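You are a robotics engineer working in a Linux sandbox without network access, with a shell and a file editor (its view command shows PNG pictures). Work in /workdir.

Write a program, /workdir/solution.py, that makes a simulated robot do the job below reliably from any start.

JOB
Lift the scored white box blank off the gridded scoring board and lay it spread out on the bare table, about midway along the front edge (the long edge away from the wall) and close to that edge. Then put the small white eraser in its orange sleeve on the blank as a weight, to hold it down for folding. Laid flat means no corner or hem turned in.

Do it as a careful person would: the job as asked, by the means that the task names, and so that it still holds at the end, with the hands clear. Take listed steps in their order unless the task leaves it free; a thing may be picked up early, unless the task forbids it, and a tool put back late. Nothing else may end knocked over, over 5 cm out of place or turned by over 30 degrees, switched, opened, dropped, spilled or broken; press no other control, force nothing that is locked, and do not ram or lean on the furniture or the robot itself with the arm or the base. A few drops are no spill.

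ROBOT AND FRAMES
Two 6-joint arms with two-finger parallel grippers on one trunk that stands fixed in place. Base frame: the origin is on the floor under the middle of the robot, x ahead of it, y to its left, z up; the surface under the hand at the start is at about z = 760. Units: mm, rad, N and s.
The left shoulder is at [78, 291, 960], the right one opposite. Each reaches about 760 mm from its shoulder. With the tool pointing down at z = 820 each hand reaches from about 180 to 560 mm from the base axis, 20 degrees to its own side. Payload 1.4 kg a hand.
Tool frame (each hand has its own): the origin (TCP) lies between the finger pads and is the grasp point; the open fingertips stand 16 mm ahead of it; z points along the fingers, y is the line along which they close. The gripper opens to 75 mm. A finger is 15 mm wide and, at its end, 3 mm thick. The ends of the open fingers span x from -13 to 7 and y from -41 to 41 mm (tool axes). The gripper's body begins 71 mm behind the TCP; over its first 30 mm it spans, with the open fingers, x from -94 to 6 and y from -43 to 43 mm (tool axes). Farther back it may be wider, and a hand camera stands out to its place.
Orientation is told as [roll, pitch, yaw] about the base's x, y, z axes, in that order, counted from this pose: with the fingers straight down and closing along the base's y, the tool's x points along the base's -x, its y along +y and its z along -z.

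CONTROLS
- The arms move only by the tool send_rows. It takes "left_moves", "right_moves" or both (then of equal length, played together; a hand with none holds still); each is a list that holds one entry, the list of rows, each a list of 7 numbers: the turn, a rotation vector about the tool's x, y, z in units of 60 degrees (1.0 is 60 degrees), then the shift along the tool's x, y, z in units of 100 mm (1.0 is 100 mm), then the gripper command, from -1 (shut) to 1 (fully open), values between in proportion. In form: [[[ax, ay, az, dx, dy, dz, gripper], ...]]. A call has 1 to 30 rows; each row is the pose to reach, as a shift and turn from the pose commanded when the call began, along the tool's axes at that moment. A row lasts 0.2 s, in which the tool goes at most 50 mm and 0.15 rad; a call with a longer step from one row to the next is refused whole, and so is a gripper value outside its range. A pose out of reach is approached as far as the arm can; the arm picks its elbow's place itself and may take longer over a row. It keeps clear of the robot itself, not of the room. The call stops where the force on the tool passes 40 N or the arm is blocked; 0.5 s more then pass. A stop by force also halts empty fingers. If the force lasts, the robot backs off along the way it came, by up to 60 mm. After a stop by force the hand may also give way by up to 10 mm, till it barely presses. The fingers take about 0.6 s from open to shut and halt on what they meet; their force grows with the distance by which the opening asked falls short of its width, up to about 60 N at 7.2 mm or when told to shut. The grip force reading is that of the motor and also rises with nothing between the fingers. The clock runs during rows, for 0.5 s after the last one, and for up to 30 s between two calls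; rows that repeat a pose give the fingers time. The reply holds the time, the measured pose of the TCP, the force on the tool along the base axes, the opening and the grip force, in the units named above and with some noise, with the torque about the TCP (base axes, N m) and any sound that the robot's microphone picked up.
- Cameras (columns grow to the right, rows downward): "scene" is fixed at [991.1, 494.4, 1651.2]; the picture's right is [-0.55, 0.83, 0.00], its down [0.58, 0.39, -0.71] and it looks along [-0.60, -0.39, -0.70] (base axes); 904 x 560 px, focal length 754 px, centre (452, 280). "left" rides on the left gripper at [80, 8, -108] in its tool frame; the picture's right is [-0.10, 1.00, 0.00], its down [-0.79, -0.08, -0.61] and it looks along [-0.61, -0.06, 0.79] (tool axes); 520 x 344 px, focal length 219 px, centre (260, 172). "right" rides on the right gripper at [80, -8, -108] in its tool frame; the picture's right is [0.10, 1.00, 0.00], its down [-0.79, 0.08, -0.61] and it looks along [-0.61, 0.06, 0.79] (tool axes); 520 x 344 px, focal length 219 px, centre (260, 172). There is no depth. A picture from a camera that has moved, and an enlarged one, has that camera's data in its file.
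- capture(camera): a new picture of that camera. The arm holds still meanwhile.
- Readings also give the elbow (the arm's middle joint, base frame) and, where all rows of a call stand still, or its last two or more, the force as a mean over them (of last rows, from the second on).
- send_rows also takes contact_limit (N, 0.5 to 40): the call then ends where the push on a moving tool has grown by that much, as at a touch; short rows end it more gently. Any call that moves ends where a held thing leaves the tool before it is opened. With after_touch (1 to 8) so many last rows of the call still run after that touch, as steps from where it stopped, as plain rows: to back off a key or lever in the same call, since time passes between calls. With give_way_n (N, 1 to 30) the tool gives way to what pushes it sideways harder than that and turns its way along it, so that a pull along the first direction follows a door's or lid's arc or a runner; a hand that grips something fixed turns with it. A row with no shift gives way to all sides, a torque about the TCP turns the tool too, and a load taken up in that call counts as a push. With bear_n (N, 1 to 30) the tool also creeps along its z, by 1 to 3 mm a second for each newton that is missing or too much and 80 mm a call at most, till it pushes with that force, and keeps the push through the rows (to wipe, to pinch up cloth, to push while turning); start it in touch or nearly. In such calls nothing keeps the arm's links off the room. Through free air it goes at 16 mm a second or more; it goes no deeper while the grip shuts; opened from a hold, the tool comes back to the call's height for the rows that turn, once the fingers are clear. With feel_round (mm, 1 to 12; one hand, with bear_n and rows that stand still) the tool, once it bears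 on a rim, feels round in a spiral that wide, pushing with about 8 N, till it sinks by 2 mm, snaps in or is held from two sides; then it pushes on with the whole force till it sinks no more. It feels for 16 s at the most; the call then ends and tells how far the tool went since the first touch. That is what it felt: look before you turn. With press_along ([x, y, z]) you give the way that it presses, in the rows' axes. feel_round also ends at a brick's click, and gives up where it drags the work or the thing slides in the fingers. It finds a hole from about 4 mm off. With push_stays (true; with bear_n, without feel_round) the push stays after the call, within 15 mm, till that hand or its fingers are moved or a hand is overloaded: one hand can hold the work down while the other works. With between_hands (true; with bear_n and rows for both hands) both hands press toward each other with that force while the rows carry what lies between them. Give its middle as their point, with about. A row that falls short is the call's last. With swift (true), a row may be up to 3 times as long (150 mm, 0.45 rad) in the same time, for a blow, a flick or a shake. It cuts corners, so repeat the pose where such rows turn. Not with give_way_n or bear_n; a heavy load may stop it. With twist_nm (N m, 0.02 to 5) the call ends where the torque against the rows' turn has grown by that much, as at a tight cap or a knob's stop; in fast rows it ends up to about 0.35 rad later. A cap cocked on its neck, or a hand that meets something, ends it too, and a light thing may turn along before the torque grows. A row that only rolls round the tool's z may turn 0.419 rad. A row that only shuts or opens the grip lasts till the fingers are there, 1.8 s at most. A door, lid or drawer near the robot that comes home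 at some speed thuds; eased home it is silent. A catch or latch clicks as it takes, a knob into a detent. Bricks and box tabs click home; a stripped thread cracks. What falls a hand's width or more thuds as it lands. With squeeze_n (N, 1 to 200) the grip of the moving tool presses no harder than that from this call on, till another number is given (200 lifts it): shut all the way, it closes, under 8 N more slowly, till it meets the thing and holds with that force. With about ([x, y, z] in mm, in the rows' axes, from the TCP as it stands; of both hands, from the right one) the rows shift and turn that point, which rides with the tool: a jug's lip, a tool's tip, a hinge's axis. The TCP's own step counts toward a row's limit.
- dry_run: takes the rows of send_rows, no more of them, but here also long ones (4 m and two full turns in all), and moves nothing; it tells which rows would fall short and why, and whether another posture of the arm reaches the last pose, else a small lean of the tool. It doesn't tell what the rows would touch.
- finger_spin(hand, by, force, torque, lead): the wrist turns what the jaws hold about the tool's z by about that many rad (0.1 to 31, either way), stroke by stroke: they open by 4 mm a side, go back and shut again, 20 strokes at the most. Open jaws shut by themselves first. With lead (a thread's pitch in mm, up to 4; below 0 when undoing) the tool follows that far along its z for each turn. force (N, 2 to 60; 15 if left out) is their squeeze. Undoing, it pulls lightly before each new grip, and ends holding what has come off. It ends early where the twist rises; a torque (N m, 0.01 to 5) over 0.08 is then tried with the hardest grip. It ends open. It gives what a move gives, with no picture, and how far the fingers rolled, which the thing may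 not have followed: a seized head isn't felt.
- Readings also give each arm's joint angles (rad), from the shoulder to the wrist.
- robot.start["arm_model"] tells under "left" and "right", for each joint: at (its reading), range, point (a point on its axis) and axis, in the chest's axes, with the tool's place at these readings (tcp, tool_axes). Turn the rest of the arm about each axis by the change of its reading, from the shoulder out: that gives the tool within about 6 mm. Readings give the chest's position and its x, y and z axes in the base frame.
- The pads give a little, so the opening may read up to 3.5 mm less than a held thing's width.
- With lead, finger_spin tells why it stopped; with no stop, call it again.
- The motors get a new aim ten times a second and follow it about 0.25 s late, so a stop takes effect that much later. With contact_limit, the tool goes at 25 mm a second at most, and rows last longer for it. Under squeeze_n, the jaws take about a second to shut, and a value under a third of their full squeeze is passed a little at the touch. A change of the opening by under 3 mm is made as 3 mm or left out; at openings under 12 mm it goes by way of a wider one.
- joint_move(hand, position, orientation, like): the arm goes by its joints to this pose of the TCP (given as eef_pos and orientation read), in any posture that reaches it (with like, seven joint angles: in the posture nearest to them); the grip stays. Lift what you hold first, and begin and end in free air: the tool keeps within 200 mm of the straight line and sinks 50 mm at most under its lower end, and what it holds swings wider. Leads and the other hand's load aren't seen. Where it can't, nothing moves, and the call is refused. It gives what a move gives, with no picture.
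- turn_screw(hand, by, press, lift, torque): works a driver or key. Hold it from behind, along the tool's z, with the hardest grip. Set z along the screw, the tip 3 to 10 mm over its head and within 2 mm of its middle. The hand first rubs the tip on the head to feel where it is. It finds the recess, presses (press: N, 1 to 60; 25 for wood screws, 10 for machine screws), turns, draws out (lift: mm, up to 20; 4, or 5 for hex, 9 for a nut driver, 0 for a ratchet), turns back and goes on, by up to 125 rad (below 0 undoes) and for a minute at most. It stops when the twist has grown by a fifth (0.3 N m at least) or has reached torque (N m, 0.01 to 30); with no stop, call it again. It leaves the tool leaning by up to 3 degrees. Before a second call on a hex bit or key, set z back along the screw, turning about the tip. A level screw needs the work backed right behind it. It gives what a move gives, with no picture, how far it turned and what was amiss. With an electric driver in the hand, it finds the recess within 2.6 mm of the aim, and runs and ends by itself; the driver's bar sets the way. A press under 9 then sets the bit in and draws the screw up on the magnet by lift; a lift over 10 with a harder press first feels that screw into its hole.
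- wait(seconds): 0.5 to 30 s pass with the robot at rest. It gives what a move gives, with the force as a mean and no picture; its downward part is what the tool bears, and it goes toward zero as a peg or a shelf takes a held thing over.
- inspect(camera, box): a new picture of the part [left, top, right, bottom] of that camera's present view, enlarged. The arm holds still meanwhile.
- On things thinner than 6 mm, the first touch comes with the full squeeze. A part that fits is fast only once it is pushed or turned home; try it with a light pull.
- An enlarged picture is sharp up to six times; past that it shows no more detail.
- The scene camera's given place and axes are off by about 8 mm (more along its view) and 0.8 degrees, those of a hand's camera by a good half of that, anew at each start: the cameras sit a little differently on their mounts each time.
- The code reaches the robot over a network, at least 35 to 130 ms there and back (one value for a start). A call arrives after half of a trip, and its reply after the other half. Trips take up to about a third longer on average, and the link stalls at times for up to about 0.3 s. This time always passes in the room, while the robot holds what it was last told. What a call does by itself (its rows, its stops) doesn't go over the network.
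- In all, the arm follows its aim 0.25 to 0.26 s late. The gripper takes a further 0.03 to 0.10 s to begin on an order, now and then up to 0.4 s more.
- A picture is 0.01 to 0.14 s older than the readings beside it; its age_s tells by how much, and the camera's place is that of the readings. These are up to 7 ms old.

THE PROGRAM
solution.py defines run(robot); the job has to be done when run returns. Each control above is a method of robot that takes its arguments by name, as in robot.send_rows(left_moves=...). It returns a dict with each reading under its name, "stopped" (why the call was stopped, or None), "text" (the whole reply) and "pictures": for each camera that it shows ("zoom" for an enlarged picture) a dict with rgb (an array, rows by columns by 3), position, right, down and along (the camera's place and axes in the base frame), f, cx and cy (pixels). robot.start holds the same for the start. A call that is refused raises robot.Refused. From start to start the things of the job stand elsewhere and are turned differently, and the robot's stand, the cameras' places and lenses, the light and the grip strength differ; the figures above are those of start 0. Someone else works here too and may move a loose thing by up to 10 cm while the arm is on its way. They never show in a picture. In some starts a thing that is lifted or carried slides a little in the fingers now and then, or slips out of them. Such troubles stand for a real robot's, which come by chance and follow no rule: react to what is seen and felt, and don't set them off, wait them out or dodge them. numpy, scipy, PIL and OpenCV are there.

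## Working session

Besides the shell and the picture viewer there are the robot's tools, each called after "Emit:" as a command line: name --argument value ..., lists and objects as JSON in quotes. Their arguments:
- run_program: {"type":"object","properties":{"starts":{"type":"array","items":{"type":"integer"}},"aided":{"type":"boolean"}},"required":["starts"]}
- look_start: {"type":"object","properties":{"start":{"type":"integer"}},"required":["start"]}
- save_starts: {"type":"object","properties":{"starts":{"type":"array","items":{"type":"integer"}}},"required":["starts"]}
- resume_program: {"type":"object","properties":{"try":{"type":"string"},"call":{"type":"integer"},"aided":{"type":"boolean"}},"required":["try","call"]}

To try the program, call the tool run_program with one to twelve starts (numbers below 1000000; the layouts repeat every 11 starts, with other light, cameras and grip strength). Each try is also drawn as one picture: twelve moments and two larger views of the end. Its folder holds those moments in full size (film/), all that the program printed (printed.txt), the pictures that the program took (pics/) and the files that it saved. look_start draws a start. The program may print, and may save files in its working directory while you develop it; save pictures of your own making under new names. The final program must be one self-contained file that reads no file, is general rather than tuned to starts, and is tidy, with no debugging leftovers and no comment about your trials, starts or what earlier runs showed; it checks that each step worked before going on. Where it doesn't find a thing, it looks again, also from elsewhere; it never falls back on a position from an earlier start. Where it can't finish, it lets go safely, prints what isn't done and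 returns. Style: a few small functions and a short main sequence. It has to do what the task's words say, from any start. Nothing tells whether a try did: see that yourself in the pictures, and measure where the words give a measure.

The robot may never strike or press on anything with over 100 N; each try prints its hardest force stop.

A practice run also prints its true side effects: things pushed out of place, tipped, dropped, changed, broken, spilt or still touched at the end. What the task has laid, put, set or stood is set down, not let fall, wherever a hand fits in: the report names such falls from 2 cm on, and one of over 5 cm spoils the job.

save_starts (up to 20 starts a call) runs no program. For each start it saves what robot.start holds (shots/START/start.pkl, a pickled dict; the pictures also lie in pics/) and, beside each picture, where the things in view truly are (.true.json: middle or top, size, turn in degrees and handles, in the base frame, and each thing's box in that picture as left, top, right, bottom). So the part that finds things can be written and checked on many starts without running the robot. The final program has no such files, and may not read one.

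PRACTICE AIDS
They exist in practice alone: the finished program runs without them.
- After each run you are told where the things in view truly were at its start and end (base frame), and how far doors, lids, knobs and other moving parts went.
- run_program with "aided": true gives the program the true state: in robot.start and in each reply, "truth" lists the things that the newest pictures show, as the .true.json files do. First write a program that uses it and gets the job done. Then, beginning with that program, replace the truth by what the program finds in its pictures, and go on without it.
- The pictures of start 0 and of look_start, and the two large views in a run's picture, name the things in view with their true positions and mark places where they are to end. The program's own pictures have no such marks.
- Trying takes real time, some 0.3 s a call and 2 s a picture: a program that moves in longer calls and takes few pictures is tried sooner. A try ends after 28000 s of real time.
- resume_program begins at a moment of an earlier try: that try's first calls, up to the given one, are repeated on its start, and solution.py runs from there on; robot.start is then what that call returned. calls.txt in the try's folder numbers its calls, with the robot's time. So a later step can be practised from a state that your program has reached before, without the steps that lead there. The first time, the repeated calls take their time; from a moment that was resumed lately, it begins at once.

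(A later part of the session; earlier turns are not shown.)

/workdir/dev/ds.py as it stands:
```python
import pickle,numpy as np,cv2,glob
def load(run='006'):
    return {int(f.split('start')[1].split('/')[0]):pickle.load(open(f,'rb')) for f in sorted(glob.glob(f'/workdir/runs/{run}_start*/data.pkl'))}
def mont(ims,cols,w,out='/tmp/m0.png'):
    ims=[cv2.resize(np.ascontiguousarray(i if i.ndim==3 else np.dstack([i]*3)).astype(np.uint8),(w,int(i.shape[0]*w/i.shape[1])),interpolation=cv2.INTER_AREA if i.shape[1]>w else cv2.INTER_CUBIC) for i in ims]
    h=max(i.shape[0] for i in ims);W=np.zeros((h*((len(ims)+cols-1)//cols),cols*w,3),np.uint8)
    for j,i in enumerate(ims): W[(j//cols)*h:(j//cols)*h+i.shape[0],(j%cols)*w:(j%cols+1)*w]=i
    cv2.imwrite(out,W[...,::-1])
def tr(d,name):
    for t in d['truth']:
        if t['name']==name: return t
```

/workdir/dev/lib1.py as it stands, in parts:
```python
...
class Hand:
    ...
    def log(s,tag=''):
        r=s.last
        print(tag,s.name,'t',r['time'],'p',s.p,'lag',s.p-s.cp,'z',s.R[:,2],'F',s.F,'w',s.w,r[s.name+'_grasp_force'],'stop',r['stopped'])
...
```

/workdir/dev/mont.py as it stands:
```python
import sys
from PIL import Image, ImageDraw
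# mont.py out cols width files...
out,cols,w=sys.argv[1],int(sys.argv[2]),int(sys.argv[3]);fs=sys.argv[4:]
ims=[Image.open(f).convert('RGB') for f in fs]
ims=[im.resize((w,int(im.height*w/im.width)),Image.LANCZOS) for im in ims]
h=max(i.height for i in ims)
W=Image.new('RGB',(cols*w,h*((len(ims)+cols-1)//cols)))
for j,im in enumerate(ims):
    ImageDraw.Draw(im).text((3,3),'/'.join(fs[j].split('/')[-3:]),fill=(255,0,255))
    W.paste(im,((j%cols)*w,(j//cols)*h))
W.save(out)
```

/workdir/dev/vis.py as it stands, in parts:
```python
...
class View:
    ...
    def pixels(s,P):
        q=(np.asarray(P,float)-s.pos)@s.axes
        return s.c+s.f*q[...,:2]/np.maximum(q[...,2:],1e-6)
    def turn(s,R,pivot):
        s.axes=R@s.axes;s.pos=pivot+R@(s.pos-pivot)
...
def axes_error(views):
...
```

Emit:
run_program --starts '[4]' --aided true

```text
start 4: the program ran to its end; ended at 53 s after 53 calls; force stops 0; side effects: none; picture: runs/007_start4/film.png
truly, at the start (base frame, mm): white box blank middle [670.0, 32.0, 779.0], its own corners [[550.0, 64.0, 779.0], [580.0, -52.0, 779.0], [789.0, 0.0, 779.0], [760.0, 117.0, 779.0]], 100% lying open; table front strip top [305.0, 0.0, 760.0], turned -90.0 degrees; eraser middle [522.0, 287.0, 766.0], turned -174.0 degrees; swing-out ruler middle [519.0, -162.0, 773.0], turned to 0.0 degrees (shut 88.0, open 0.0); orange box blank middle [565.0, 385.0, 760.0], its own corners [[460.0, 451.0, 761.0], [454.0, 330.0, 761.0], [670.0, 319.0, 761.0], [676.0, 439.0, 761.0]], 100% lying open; clear guide rail middle [667.0, 148.0, 813.0], turned to 91.0 degrees (shut 0.0, open 92.0); grid sheet middle [598.0, 1.0, 760.0], its own corners [[458.0, 217.0, 760.0], [458.0, -215.0, 760.0], [738.0, -215.0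, 760.0], [738.0, 217.0, 760.0]], 100% lying open
truly, at the end (base frame, mm): white box blank middle [250.0, 17.0, 761.0], its own corners [[215.0, -102.0, 760.0], [333.0, -75.0, 766.0], [285.0, 135.0, 760.0], [167.0, 109.0, 760.0]], 100% lying open; table front strip top [305.0, 0.0, 760.0], turned -90.0 degrees; eraser middle [522.0, 287.0, 766.0], turned -174.0 degrees; swing-out ruler middle [519.0, -163.0, 773.0], turned to 0.0 degrees (shut 88.0, open 0.0); folded paper slip middle [617.0, -301.0, 769.0], its own corners [[574.0, -282.0, 762.0], [609.0, -348.0, 762.0], [611.0, -347.0, 763.0], [576.0, -281.0, 763.0]], 52% lying open; grid sheet middle [598.0, 1.0, 760.0], its own corners [[458.0, 217.0, 760.0], [458.0, -215.0, 760.0], [738.0, -215.0, 760.0], [738.0, 217.0, 760.0]], 100% lying open; paper offcut middle [605.0, -321.0, 760.0], its own corners [[541.0, -316.0, 760.0], [579.0, -380.0, 760.0], [669.0, -326.0, 760.0], [631.0, -262.0, 760.0]], 100% lying open; folded scrap paper middle [613.0, -312.0, 763.0], its own corners [[554.0, -289.0, 760.0], [606.0, -375.0, 760.0], [606.0, -374.0, 761.0], [555.0, -289.0, 761.0]], 51% lying open; pulpboard coaster middle [485.0, -440.0, 761.0], turned -88.0 degrees; orange box blank middle [565.0, 385.0, 760.0], its own corners [[460.0, 451.0, 761.0], [454.0, 330.0, 761.0], [670.0, 319.0, 761.0], [676.0, 439.0, 761.0]], 100% lying open; scored card base middle [560.0, 545.0, 760.0], its own corners [[450.0, 611.0, 761.0], [455.0, 471.0, 761.0], [670.0, 479.0, 761.0], [666.0, 618.0, 761.0]], 100% lying open; rubber stamp middle [572.0, -455.0, 773.0], turned -81.0 degrees; scoring board middle [665.0, 32.0, 774.0], turned -90.0 degrees; bone folder middle [350.0, 742.0, 763.0], turned -90.0 degrees; rubber stamp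 middle [557.0, -538.0, 773.0], turned -111.0 degrees
truly, parts that move: swing-out ruler turns from 88 (shut) to 0 (open) degrees: 0 at the start, 0 to 0 on the way, 0 at the end; clear guide rail turns from 0 (shut) to 92 (open) degrees: 91 at the start, 91 to 91 on the way, 91 at the end; scoring slider slides from 0 (shut) to 305 (open) mm: 0 at the start, 0 to 0 on the way, 0 at the end; scoring button slides from 0 (shut) to 2 (open) mm: -0 at the start, -0 to -0 on the way, -0 at the end
0.46] F [ 4.7  3.3 -0.1] w 0.0 38.0 stop None
   T [[541, -5, 779], [600, -111, 778], [788, -6, 779], [730, 100, 779]] 1.0
low right t 23.2 p [ 601.3 -106.1  776.5] lag [-0.18 -2.04  3.8 ] z [ 0.6   0.59 -0.54] F [-3.1 -0.6  1.9] w 25.8 0.1 stop None
   T [[541, -5, 779], [600, -111, 778], [788, -6, 779], [730, 100, 779]] 1.0
in right t 27.3 p [647.3 -59.1 776.5] lag [ 2.73 -0.4   8.53] z [ 0.6   0.6  -0.52] F [-0.7 -0.3  1.8] w 25.8 0.0 stop None
   T [[559, 13, 779], [625, -88, 786], [806, 30, 779], [740, 131, 779]] 1.0
shut right t 29.5 p [645.2 -59.7 778.2] lag [ 0.63 -1.   -5.77] z [ 0.6   0.6  -0.53] F [ 5.7  1.2 -2.1] w 1.4 55.8 stop None
   T [[557, 13, 779], [628, -84, 799], [804, 33, 779], [737, 133, 779]] 1.0
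lift right t 31.4 p [643.8 -59.7 834.7] lag [-0.77 -1.   -9.27] z [ 0.59  0.6  -0.53] F [11.5  1.7 -3.6] w 1.4 56.2 stop None
   T [[555, 11, 835], [627, -84, 855], [795, 28, 781], [727, 127, 779]] 1.0
lift right t 33.2 p [626.9 -59.8 907.9] lag [ 2.33 -1.1  -6.07] z [ 0.6   0.6  -0.53] F [ 9.5  0.4 -1. ] w 1.4 56.1 stop None
   T [[543, 16, 921], [611, -83, 928], [750, -1, 787], [682, 99, 779]] 0.79
   T [[333, -37, 939], [443, -85, 945], [514, 35, 787], [399, 63, 760]] 0.6
over right t 38.3 p [313.7 -21.2 904.2] lag [-1.05 -1.45  4.2 ] z [-0.42  0.74 -0.53] F [-8.2 -1.2  0.4] w 1.4 56.3 stop None
   T [[208, -68, 908], [323, -35, 919], [295, 121, 774], [180, 87, 760]] 0.75
 right t 40.3 p [314.5 -26.7 836.9] lag [-0.25  3.05  6.9 ] z [-0.43  0.74 -0.53] F [-1.5  0.4  2.9] w 1.4 56.1 stop None
   T [[212, -80, 825], [322, -39, 851], [272, 152, 765], [157, 116, 757]] 0.98
 right t 42.3 p [314.3 -42.  790.8] lag [-0.45  2.75  5.8 ] z [-0.4   0.69 -0.61] F [0.3 0.7 1.6] w 1.4 55.8 stop None
   T [[212, -95, 774], [322, -53, 806], [266, 146, 760], [150, 111, 760]] 1.0
down right t 47.7 p [312.8 -41.6 766.2] lag [-1.95  3.15 16.2 ] z [-0.41  0.7  -0.59] F [-5.  -1.8  5.9] w 1.4 55.7 stop None
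   T [[209, -93, 760], [321, -55, 782], [266, 148, 760], [150, 115, 760]] 1.0
open right t 49.0 p [311.4 -38.9 771.8] lag [-3.35  5.85 13.8 ] z [-0.42  0.71 -0.56] F [ 2.5 -0.2  2.8] w 16.0 0.0 stop None
   T [[209, -92, 760], [322, -56, 781], [264, 149, 760], [148, 115, 760]] 1.0
out right t 51.6 p [ 350.2 -103.   776.8] lag [0.45 2.37 3.8 ] z [-0.39  0.69 -0.61] F [0.1 0.3 0.1] w 16.3 0.1 stop None
   T [[215, -102, 760], [333, -75, 766], [285, 135, 760], [167, 109, 760]] 1.0
   T [[215, -102, 760], [333, -75, 766], [285, 135, 760], [167, 109, 760]] 1.0
```

```bash
cd /workdir; head -5 runs/007_start4/printed.txt; python dev/mont.py /tmp/m0.png 4 450 runs/007_start4/pics/*zoom*.png
```

```text
press right t 15.3 p [601.1  22.9 774.7] lag [ 9.21  2.66 23.44] z [ 0.62  0.61 -0.48] F [-5.  -1.   4.6] w 0.0 38.1 stop None
drag right t 18.3 p [601.1 -40.2 774.2] lag [ 9.21 11.56 22.94] z [ 0.62  0.63 -0.46] F [ 4.7  3.3 -0.1] w 0.0 38.0 stop None
   T [[541, -5, 779], [600, -111, 778], [788, -6, 779], [730, 100, 779]] 1.0
low right t 23.2 p [ 601.3 -106.1  776.5] lag [-0.18 -2.04  3.8 ] z [ 0.6   0.59 -0.54] F [-3.1 -0.6  1.9] w 25.8 0.1 stop None
   T [[541, -5, 779], [600, -111, 778], [788, -6, 779], [730, 100, 779]] 1.0
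```

View /tmp/m0.png

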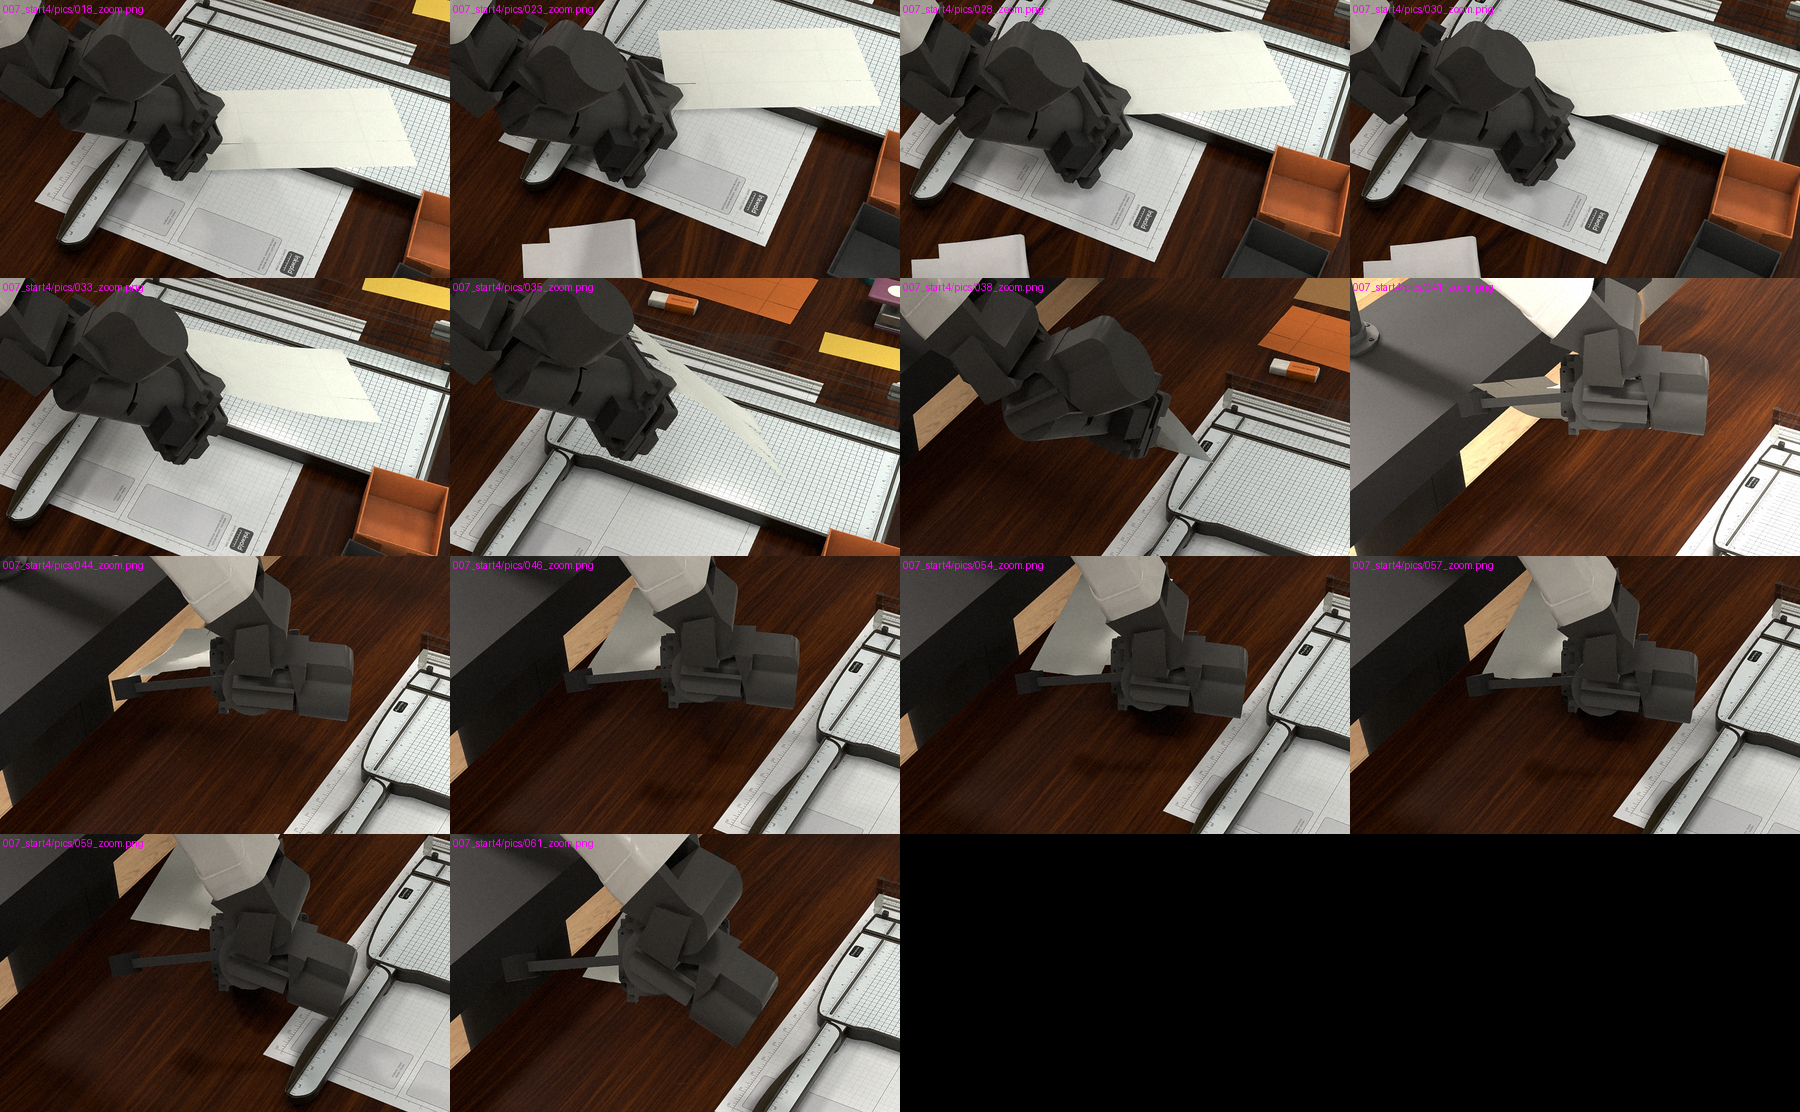

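```bash
cd /workdir/dev
cat > /tmp/t.py <<'E'
import sys;sys.path.insert(0,'/workdir/dev')
from ds import *
D=load()
ims=[]
for s in (11,13,18): ims+=[D[s][t]['pic']['rgb'] for t in ('A','B','Bz','C')]
import glob
ims+=[cv2.imread(f)[...,::-1] for f in sorted(glob.glob('/workdir/runs/007_start4/pics/*right.png'))]
mont(ims,4,480)
E
python /tmp/t.py
```

```text
(no output)
```

View /tmp/m0.png

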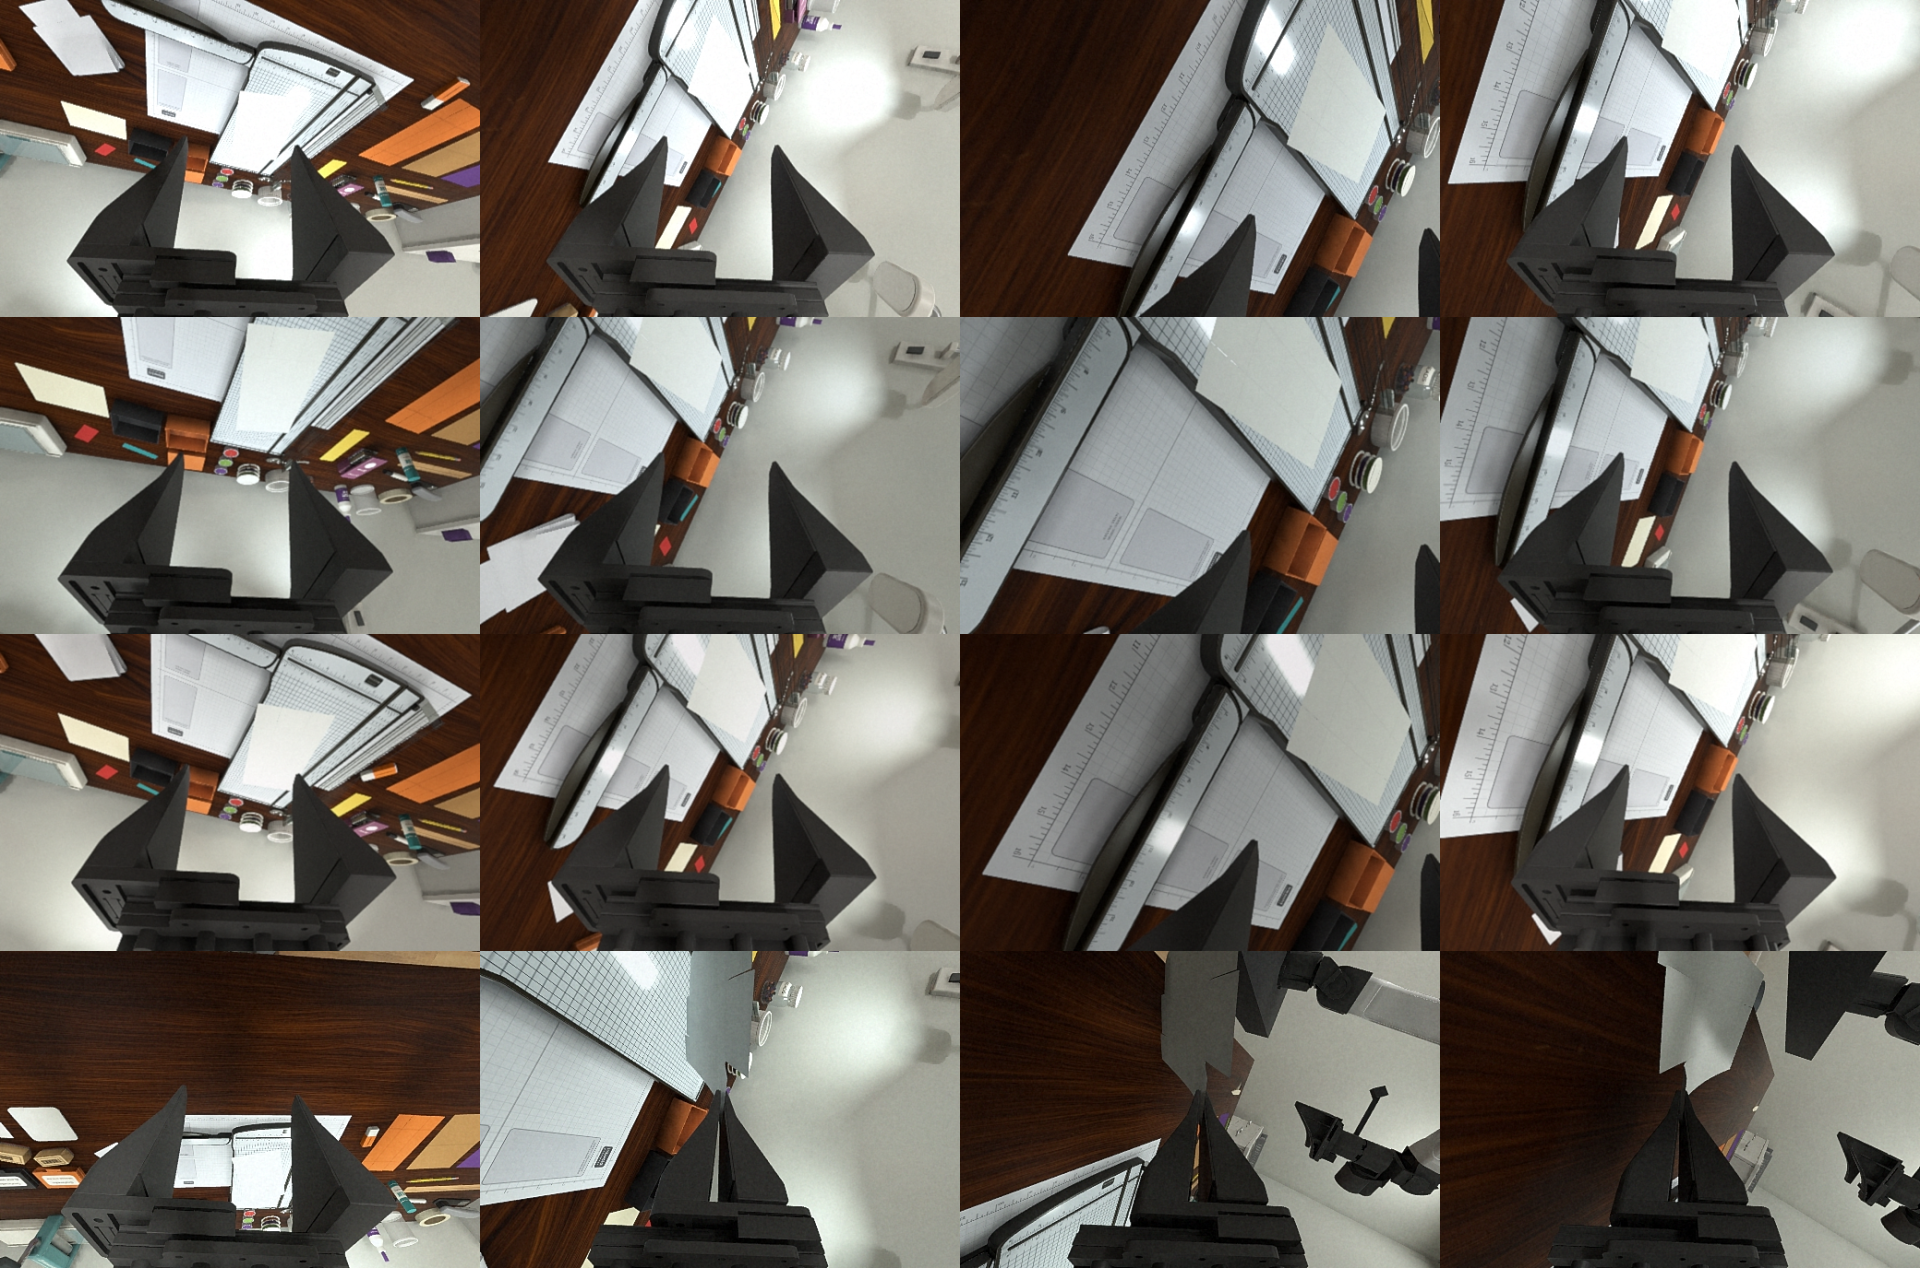

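```bash
cd /workdir/dev; cat > /tmp/t.py <<'E'
import sys;sys.path.insert(0,'/workdir/dev')
from ds import *;from vis import *
np.set_printoptions(precision=2,suppress=True,linewidth=190)
D=load();ims=[];V={}
for s,d in D.items():
    vs=[View(d[t]['pic']) for t in ('B','Bz')]
    R=axes_error(vs).as_matrix()
    for v in vs: v.turn(R,d['B']['R'][0])
    c=np.array(tr(d['B'],'white box blank')['centre'])
    V[s]=vs
    top=vs[1].top(c[0]-220,c[0]+200,c[1]-220,c[1]+160,779,1.5)
    t=np.log(top.astype(np.float32)+8)
    g=cv2.morphologyEx(cv2.GaussianBlur(t[...,0],(0,0),0.6),cv2.MORPH_OPEN,cv2.getStructuringElement(cv2.MORPH_ELLIPSE,(7,7)))
    w=cv2.GaussianBlur(t[...,0]-t[...,2],(0,0),1.2)
    at=lambda a,x,y:a[int((y+220)/1.5)-6:int((y+220)/1.5)+6,int((x+220)/1.5)-6:int((x+220)/1.5)+6].mean((0,1))
    print(s,'blank',at(top,0,0).round(),'dg,dw board',np.array([at(g,0,0)-at(g,100,-65),at(w,0,0)-at(w,100,-65),at(g,0,0)-at(g,-70,75),at(w,0,0)-at(w,-70,75)]),'sheet',np.array([at(g,0,0)-at(g,-50,-140),at(w,0,0)-at(w,-50,-140)]))
    phi=g+1.5*np.clip(w,-.3,.2);ims+=[top,np.clip((phi-at(phi,0,0))*300+180,0,255)]
mont(ims,6,300)
E
python /tmp/t.py
```

```text
11 blank [205. 213. 210.] dg,dw board [0.11 0.07 0.32 0.05] sheet [0.13 0.04]
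12 blank [234. 249. 254.] dg,dw board [0.13 0.04 0.26 0.07] sheet [0.11 0.05]
13 blank [191. 199. 193.] dg,dw board [ 0.14  0.08  3.21 -0.01] sheet [0.13 0.04]
14 blank [206. 209. 204.] dg,dw board [0.12 0.07 3.28 0.01] sheet [0.14 0.05]
15 blank [203. 204. 192.] dg,dw board [0.12 0.07 2.7  0.03] sheet [0.13 0.04]
16 blank [188. 190. 176.] dg,dw board [0.1  0.07 3.2  0.06] sheet [0.16 0.04]
17 blank [193. 200. 197.] dg,dw board [ 0.11  0.07  3.22 -0.02] sheet [0.1  0.04]
18 blank [173. 176. 168.] dg,dw board [0.32 0.05 3.1  0.03] sheet [0.15 0.05]
19 blank [211. 215. 199.] dg,dw board [0.12 0.07 2.21 0.05] sheet [0.07 0.04]
20 blank [187. 202. 193.] dg,dw board [ 0.12  0.09  3.19 -0.03] sheet [0.15 0.05]
21 blank [255. 255. 251.] dg,dw board [0.13 0.06 3.49 0.01] sheet [0.15 0.04]
```

View /tmp/m0.png

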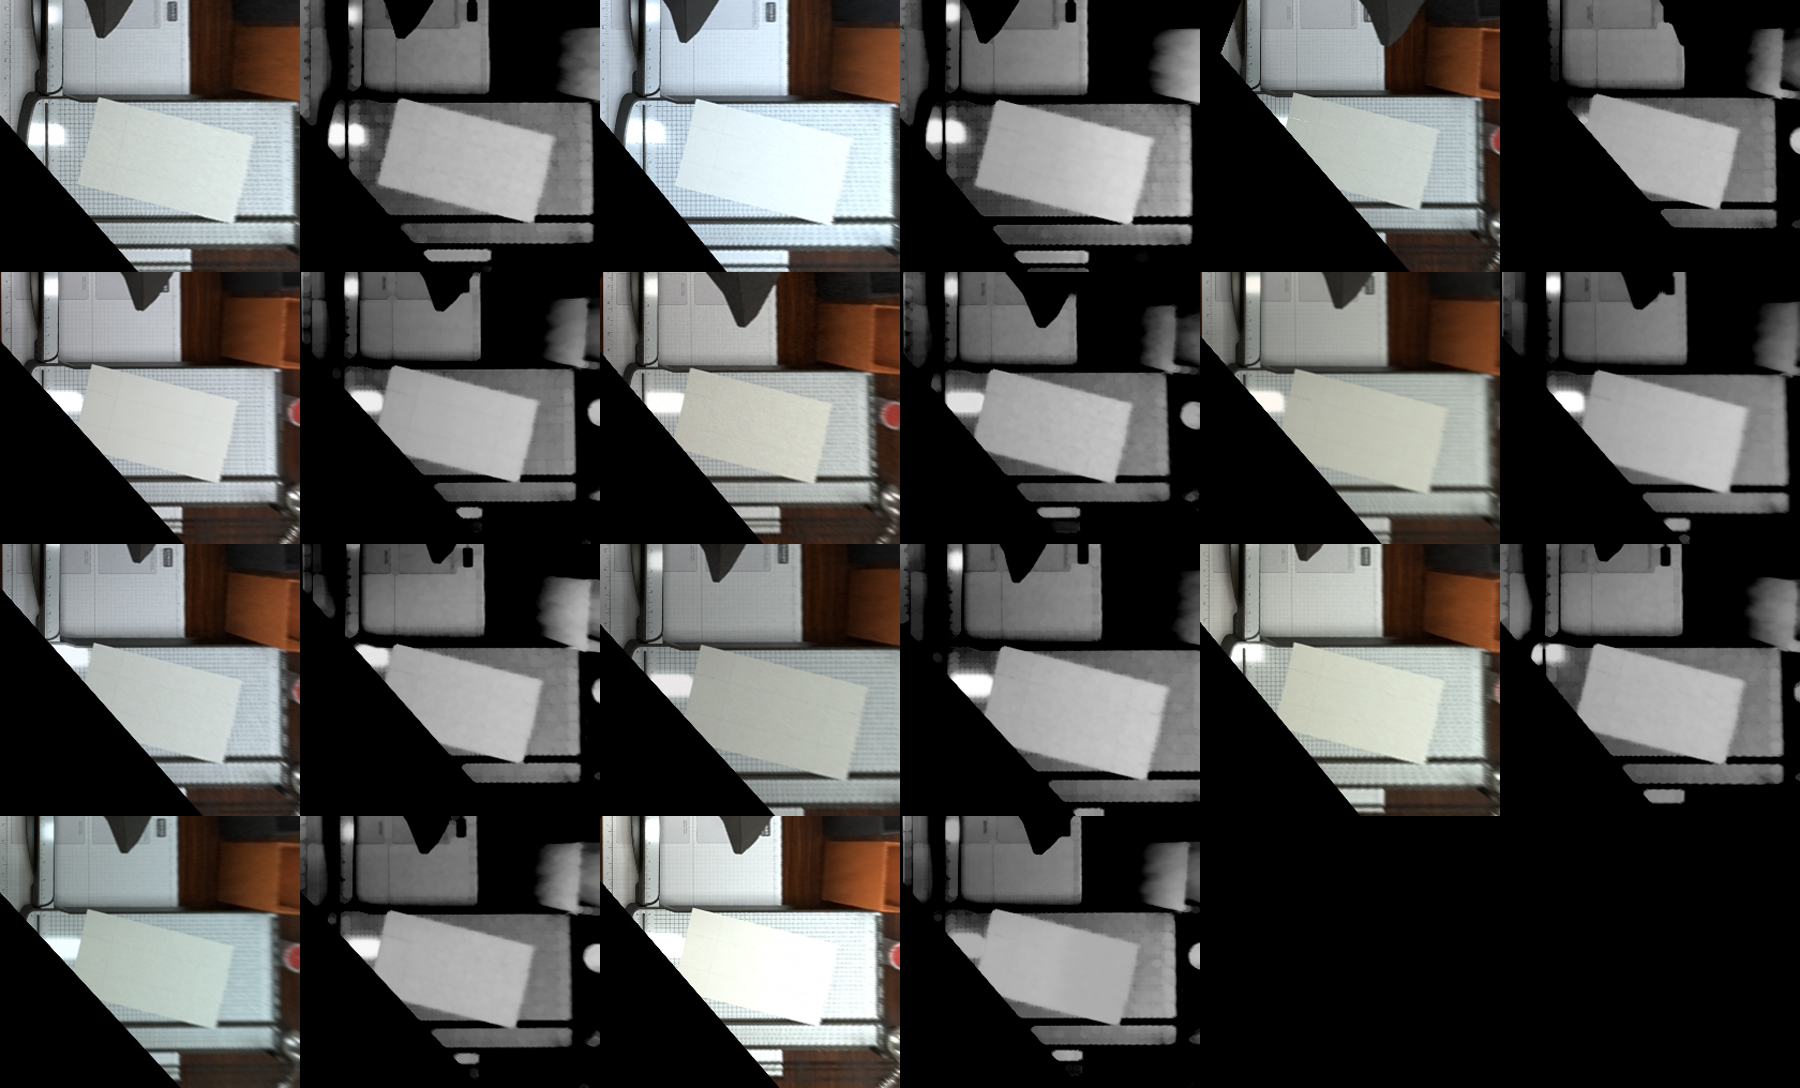

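```bash
cd /workdir/dev; cat > vis2.py <<'E'
import numpy as np, cv2
from collections import namedtuple
from scipy.optimize import least_squares
from scipy.ndimage import map_coordinates, gaussian_filter1d, uniform_filter, uniform_filter1d
from vis import View, axes_error, unit
BLANK=np.array([216.,120.]);UP=np.array([0,0,1.])
Rect=namedtuple('Rect','middle yaw score')
def heading(deg): return np.array([np.cos(np.radians(deg)),np.sin(np.radians(deg)),0.])
def plan_view(view,middle,half,res,yaw=0):
    """colours on a level square about middle, [along yaw, across]; NaN where unseen"""
    s=np.arange(-half,half+res/2,res)
    P=middle+s[:,None,None]*heading(yaw)+s[None,:,None]*heading(yaw+90)
    m=view.pixels(P).astype(np.float32)
    return cv2.remap(view.rgb.astype(np.float32),m[...,0],m[...,1],cv2.INTER_LINEAR,borderValue=(np.nan,)*3)
def card_map(top,res):
    seen=np.isfinite(top[...,0]);t=np.nan_to_num(top)
    t=cv2.GaussianBlur(t/max(np.percentile(t[seen].min(1),97),40),(0,0),0.6)
    k=int(10/res)|1
    plain=cv2.morphologyEx(t[...,0],cv2.MORPH_OPEN,cv2.getStructuringElement(cv2.MORPH_ELLIPSE,(k,k)))
    warm=cv2.GaussianBlur(t[...,0]-t[...,2],(0,0),1.5/res)
    white=t.min(2)>np.maximum(0.3,0.7*t.max(2))
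    phi=np.where(white,plain+1.5*warm,np.minimum(plain,t.min(2)))
    return np.where(cv2.erode(seen.astype(np.uint8),np.ones((3,3)))>0,phi,np.nan).astype(np.float32),white
def search_rect(edge,fault,size,res,step,scales,sat):
    n=len(edge);best=(-9,)
    for yaw in range(0,180,step):
        M=cv2.getRotationMatrix2D(((n-1)/2,)*2,-yaw,1)
        e=cv2.warpAffine(edge,M,(n,n),borderValue=np.nan)
        f=uniform_filter(cv2.warpAffine(fault,M,(n,n),borderValue=1),(size*0.8/res).astype(int))
        d=[np.roll(e,-2,a)-np.roll(e,2,a) for a in (0,1)]
        side={(a,s):uniform_filter1d(np.nan_to_num(np.clip(s*d[a]/sat,0,1),nan=0.3),int(0.9*size[1-a]/res),1-a) for a in (0,1) for s in (1,-1)}
        for k in scales:
            sc=sum(np.roll(v,s*int(round(k*size[a]/2/res)),a) for (a,s),v in side.items())/4-f
            i,j=np.unravel_index(sc.argmax(),sc.shape)
            if sc[i,j]>best[0]: best=(sc[i,j],res*((i-(n-1)/2)*heading(yaw)+(j-(n-1)/2)*heading(yaw+90)),yaw,k)
    return best
def refine_rect(edge,res,size,at,yaw,k):
    c=(len(edge)-1)/2;x=np.r_[at[:2],yaw,k]
    t=np.tile(np.linspace(-.85,.85,12),4);N=np.repeat([[1,0],[-1,0],[0,1],[0,-1]],12,0)
    own=(N+t[:,None]*N[:,::-1])*size/2
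    def place(x):
        A=np.array([heading(x[2])[:2],heading(x[2]+90)[:2]])
        return x[:2]+x[3]*own@A,N@A
    for reach in (10,6):
        P,n=place(x);s=np.arange(-reach,reach+.1,.5)
        prof=map_coordinates(edge,np.moveaxis((P[:,None]+s[:,None]*n[:,None])/res+c,2,0),order=1,cval=np.nan)
        drop=np.nan_to_num(-gaussian_filter1d(prof,2.5,axis=1,order=1,mode='nearest'))
        ok=drop.max(1)>0.003
        if ok.sum()<12: break
        Q=P+s[drop.argmax(1),None]*n
        x=least_squares(lambda x:((Q-place(x)[0])*place(x)[1]).sum(1)[ok],x,loss='cauchy').x
    return np.r_[x[:2],0],x[2],x[3]
def find_blank(view,near,half=260,res=2.):
    phi,white=card_map(plan_view(view,near,half,res),res)
    rough=np.clip(np.hypot(*np.gradient(phi))/0.02-0.3,0,1)
    fault=np.where(np.isnan(rough),0.6,np.where(white,rough,1)).astype(np.float32)
    score,at,yaw,k=search_rect(phi,fault,BLANK,res,3,np.arange(.85,1.16,.03),0.08)
    at,yaw,k=refine_rect(phi,res,BLANK,at,yaw,k)
    return Rect(view.pos+(near+at-view.pos)/k,(yaw+90)%180-90,score)
def find_rim(view,b):
    top=plan_view(view,b.middle+[25,0,0],140,1.)
    g=top.mean(2);g=g/np.nanpercentile(g,60)
    dark=(g<0.55).sum(0)/np.maximum(np.isfinite(g).sum(0),60)>0.25
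    j=np.flatnonzero(dark[:145])
    return b.middle[1]+j[-1]+.5-140 if len(j) else None
E
cat > /tmp/t.py <<'E'
import sys,time;sys.path.insert(0,'/workdir/dev')
from ds import *;from vis2 import *
np.set_printoptions(precision=1,suppress=True,linewidth=190)
D=load();ims=[];V={}
for s,d in D.items():
    c=np.array(tr(d['B'],'white box blank')['centre']);out=f'{s}'
    for tags in (('B','Bz'),('A','Az'),('C',)):
        vs=[View(d[t]['pic']) for t in tags]
        R=axes_error(vs).as_matrix()
        for v,t in zip(vs,tags):
            v.turn(R,d[t]['R'][0]);t0=time.time()
            b=find_blank(v,np.array([670,0,779.]));rim=find_rim(v,b)
            if t!='A':out+=f' |{t} {(b.middle-c).round().astype(int)} {b.yaw:.0f} {b.score:.2f} {rim and round(rim-b.middle[1])}'
    print(out,round(time.time()-t0,2))
E
python /tmp/t.py
```

```text
11 |B [-7 -6 11] 14 0.68 -78 |Bz [-4 -4  9] 14 0.99 -78 |Az [-2  5  9] 14 0.89 -78 |C [ -37 -149  -12] -1 0.62 -44 1.01
12 |B [-8 -3  9] 14 1.00 -78 |Bz [-9 -3 10] 14 0.99 -78 |Az [ 2  6 27] 14 0.74 -78 |C [-12  -1  13] 14 0.62 -78 1.01
13 |B [ 5 -4 -5] 14 0.73 -78 |Bz [ 6 -4 -6] 14 0.73 -78 |Az [ -9 -12 -26] 14 0.99 -78 |C [  6  -1 -13] 14 0.67 -78 0.95
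14 |B [ 2 -5 -3] 14 0.85 -78 |Bz [ 2 -5 -3] 14 0.85 -78 |Az [-2 -8  0] 14 1.00 -78 |C [-5 -5  1] 14 0.58 -78 0.99
15 |B [  6   3 -10] 14 0.85 -78 |Bz [ 6  3 -9] 14 0.87 -78 |Az [-10  -9 -32] 14 0.97 -78 |C [-26 -35  24] -0 0.65 -60 0.98
16 |B [-2 -3  6] 15 0.84 -78 |Bz [-2 -3  5] 15 0.85 -78 |Az [-3 -2  3] 14 0.99 -78 |C [ -38 -150  -14] -1 0.58 -38 1.02
17 |B [-1  2  2] 14 0.72 -78 |Bz [0 2 1] 14 0.73 -78 |Az [0 3 0] 14 0.92 -78 |C [-4  2  5] 15 0.57 -78 0.92
18 |B [-13  -6  25] 14 0.85 -78 |Bz [-14  -6  24] 14 0.85 -78 |Az [11 14 43] 14 0.98 -78 |C [  -7 -133  -13] 0 0.69 -52 0.88
19 |B [-2  0  3] 14 0.86 -78 |Bz [-2  0  2] 14 0.95 -78 |Az [-4  0  2] 14 0.72 -78 |C [ -35 -134  -18] -0 0.57 -48 0.98
20 |B [-8 -5  0] 14 0.77 -78 |Bz [-5 -4 -3] 14 0.84 -78 |Az [-3 -8  8] 14 1.00 -78 |C [-6 -2 -4] 14 0.58 -78 0.96
21 |B [ 3 -6 -4] 14 0.87 -78 |Bz [ 3 -6 -3] 14 0.88 -78 |Az [ 1 -6  1] 14 0.99 -78 |C [ 3 -4 -7] 14 0.60 -78 0.95
```

```bash
cd /workdir/dev
cat > /tmp/t.py <<'E'
import sys;sys.path.insert(0,'/workdir/dev')
from ds import *
D=load()
ims=[]
for s in (11,13,17,19,20,21): ims+=[D[s][t]['pic']['rgb'] for t in ('endL','endR')]
mont(ims,4,450)
E
python /tmp/t.py
```

```text
(no output)
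```

View /tmp/m0.png

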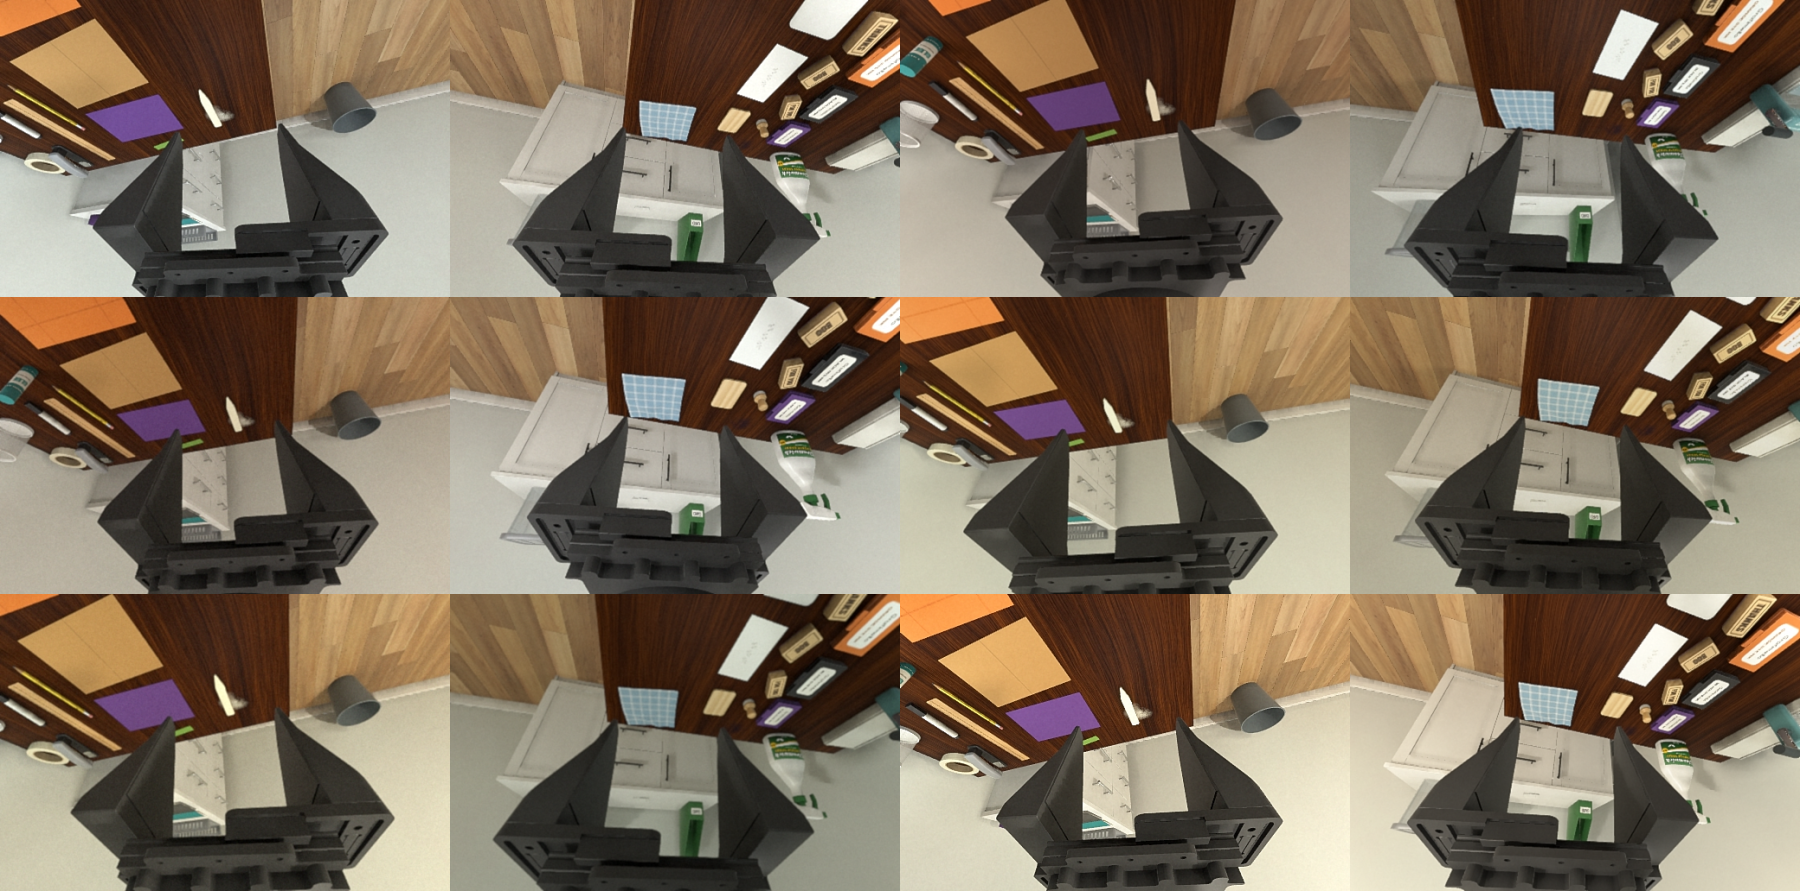

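```bash
cd /workdir/dev; cat > /tmp/t.py <<'E'
import sys;sys.path.insert(0,'/workdir/dev')
from ds import *;from vis2 import *
D=load()
ims=[];im2=[]
for s,d in D.items():
    e=tr(d['erA'],'eraser') or tr(d['erB'],'eraser');c=np.array(e['centre']);print(s,c,e['yaw'])
    if s in(11,13,18,19): im2+=[d[t]['pic']['rgb'] for t in ('erA','erB')]
    for t in ('erA','erB'):
        v=View(d[t]['pic']);v.turn(axes_error([v]).as_matrix(),d[t]['L'][0])
        ims.append(np.nan_to_num(plan_view(v,c+[0,0,6],80,.7))[::-1,::-1])
mont(ims,8,220,'/tmp/m0.png');mont(im2,4,440,'/tmp/m1.png')
a,b=cv2.imread('/tmp/m0.png'),cv2.imread('/tmp/m1.png');cv2.imwrite('/tmp/m0.png',np.vstack([a,b]))
E
python /tmp/t.py
```

```text
11 [507. 287. 766.] 5.0
12 [500. 288. 766.] -35.0
13 [385. 333. 766.] 98.0
14 [499. 259. 766.] -134.0
15 [522. 287. 766.] -174.0
16 [469. 290. 766.] -2.0
17 [445. 313. 766.] 37.0
18 [630. 246. 766.] -32.0
19 [557. 342. 766.] 169.0
20 [517. 282. 766.] -162.0
21 [505. 262. 766.] -21.0
```

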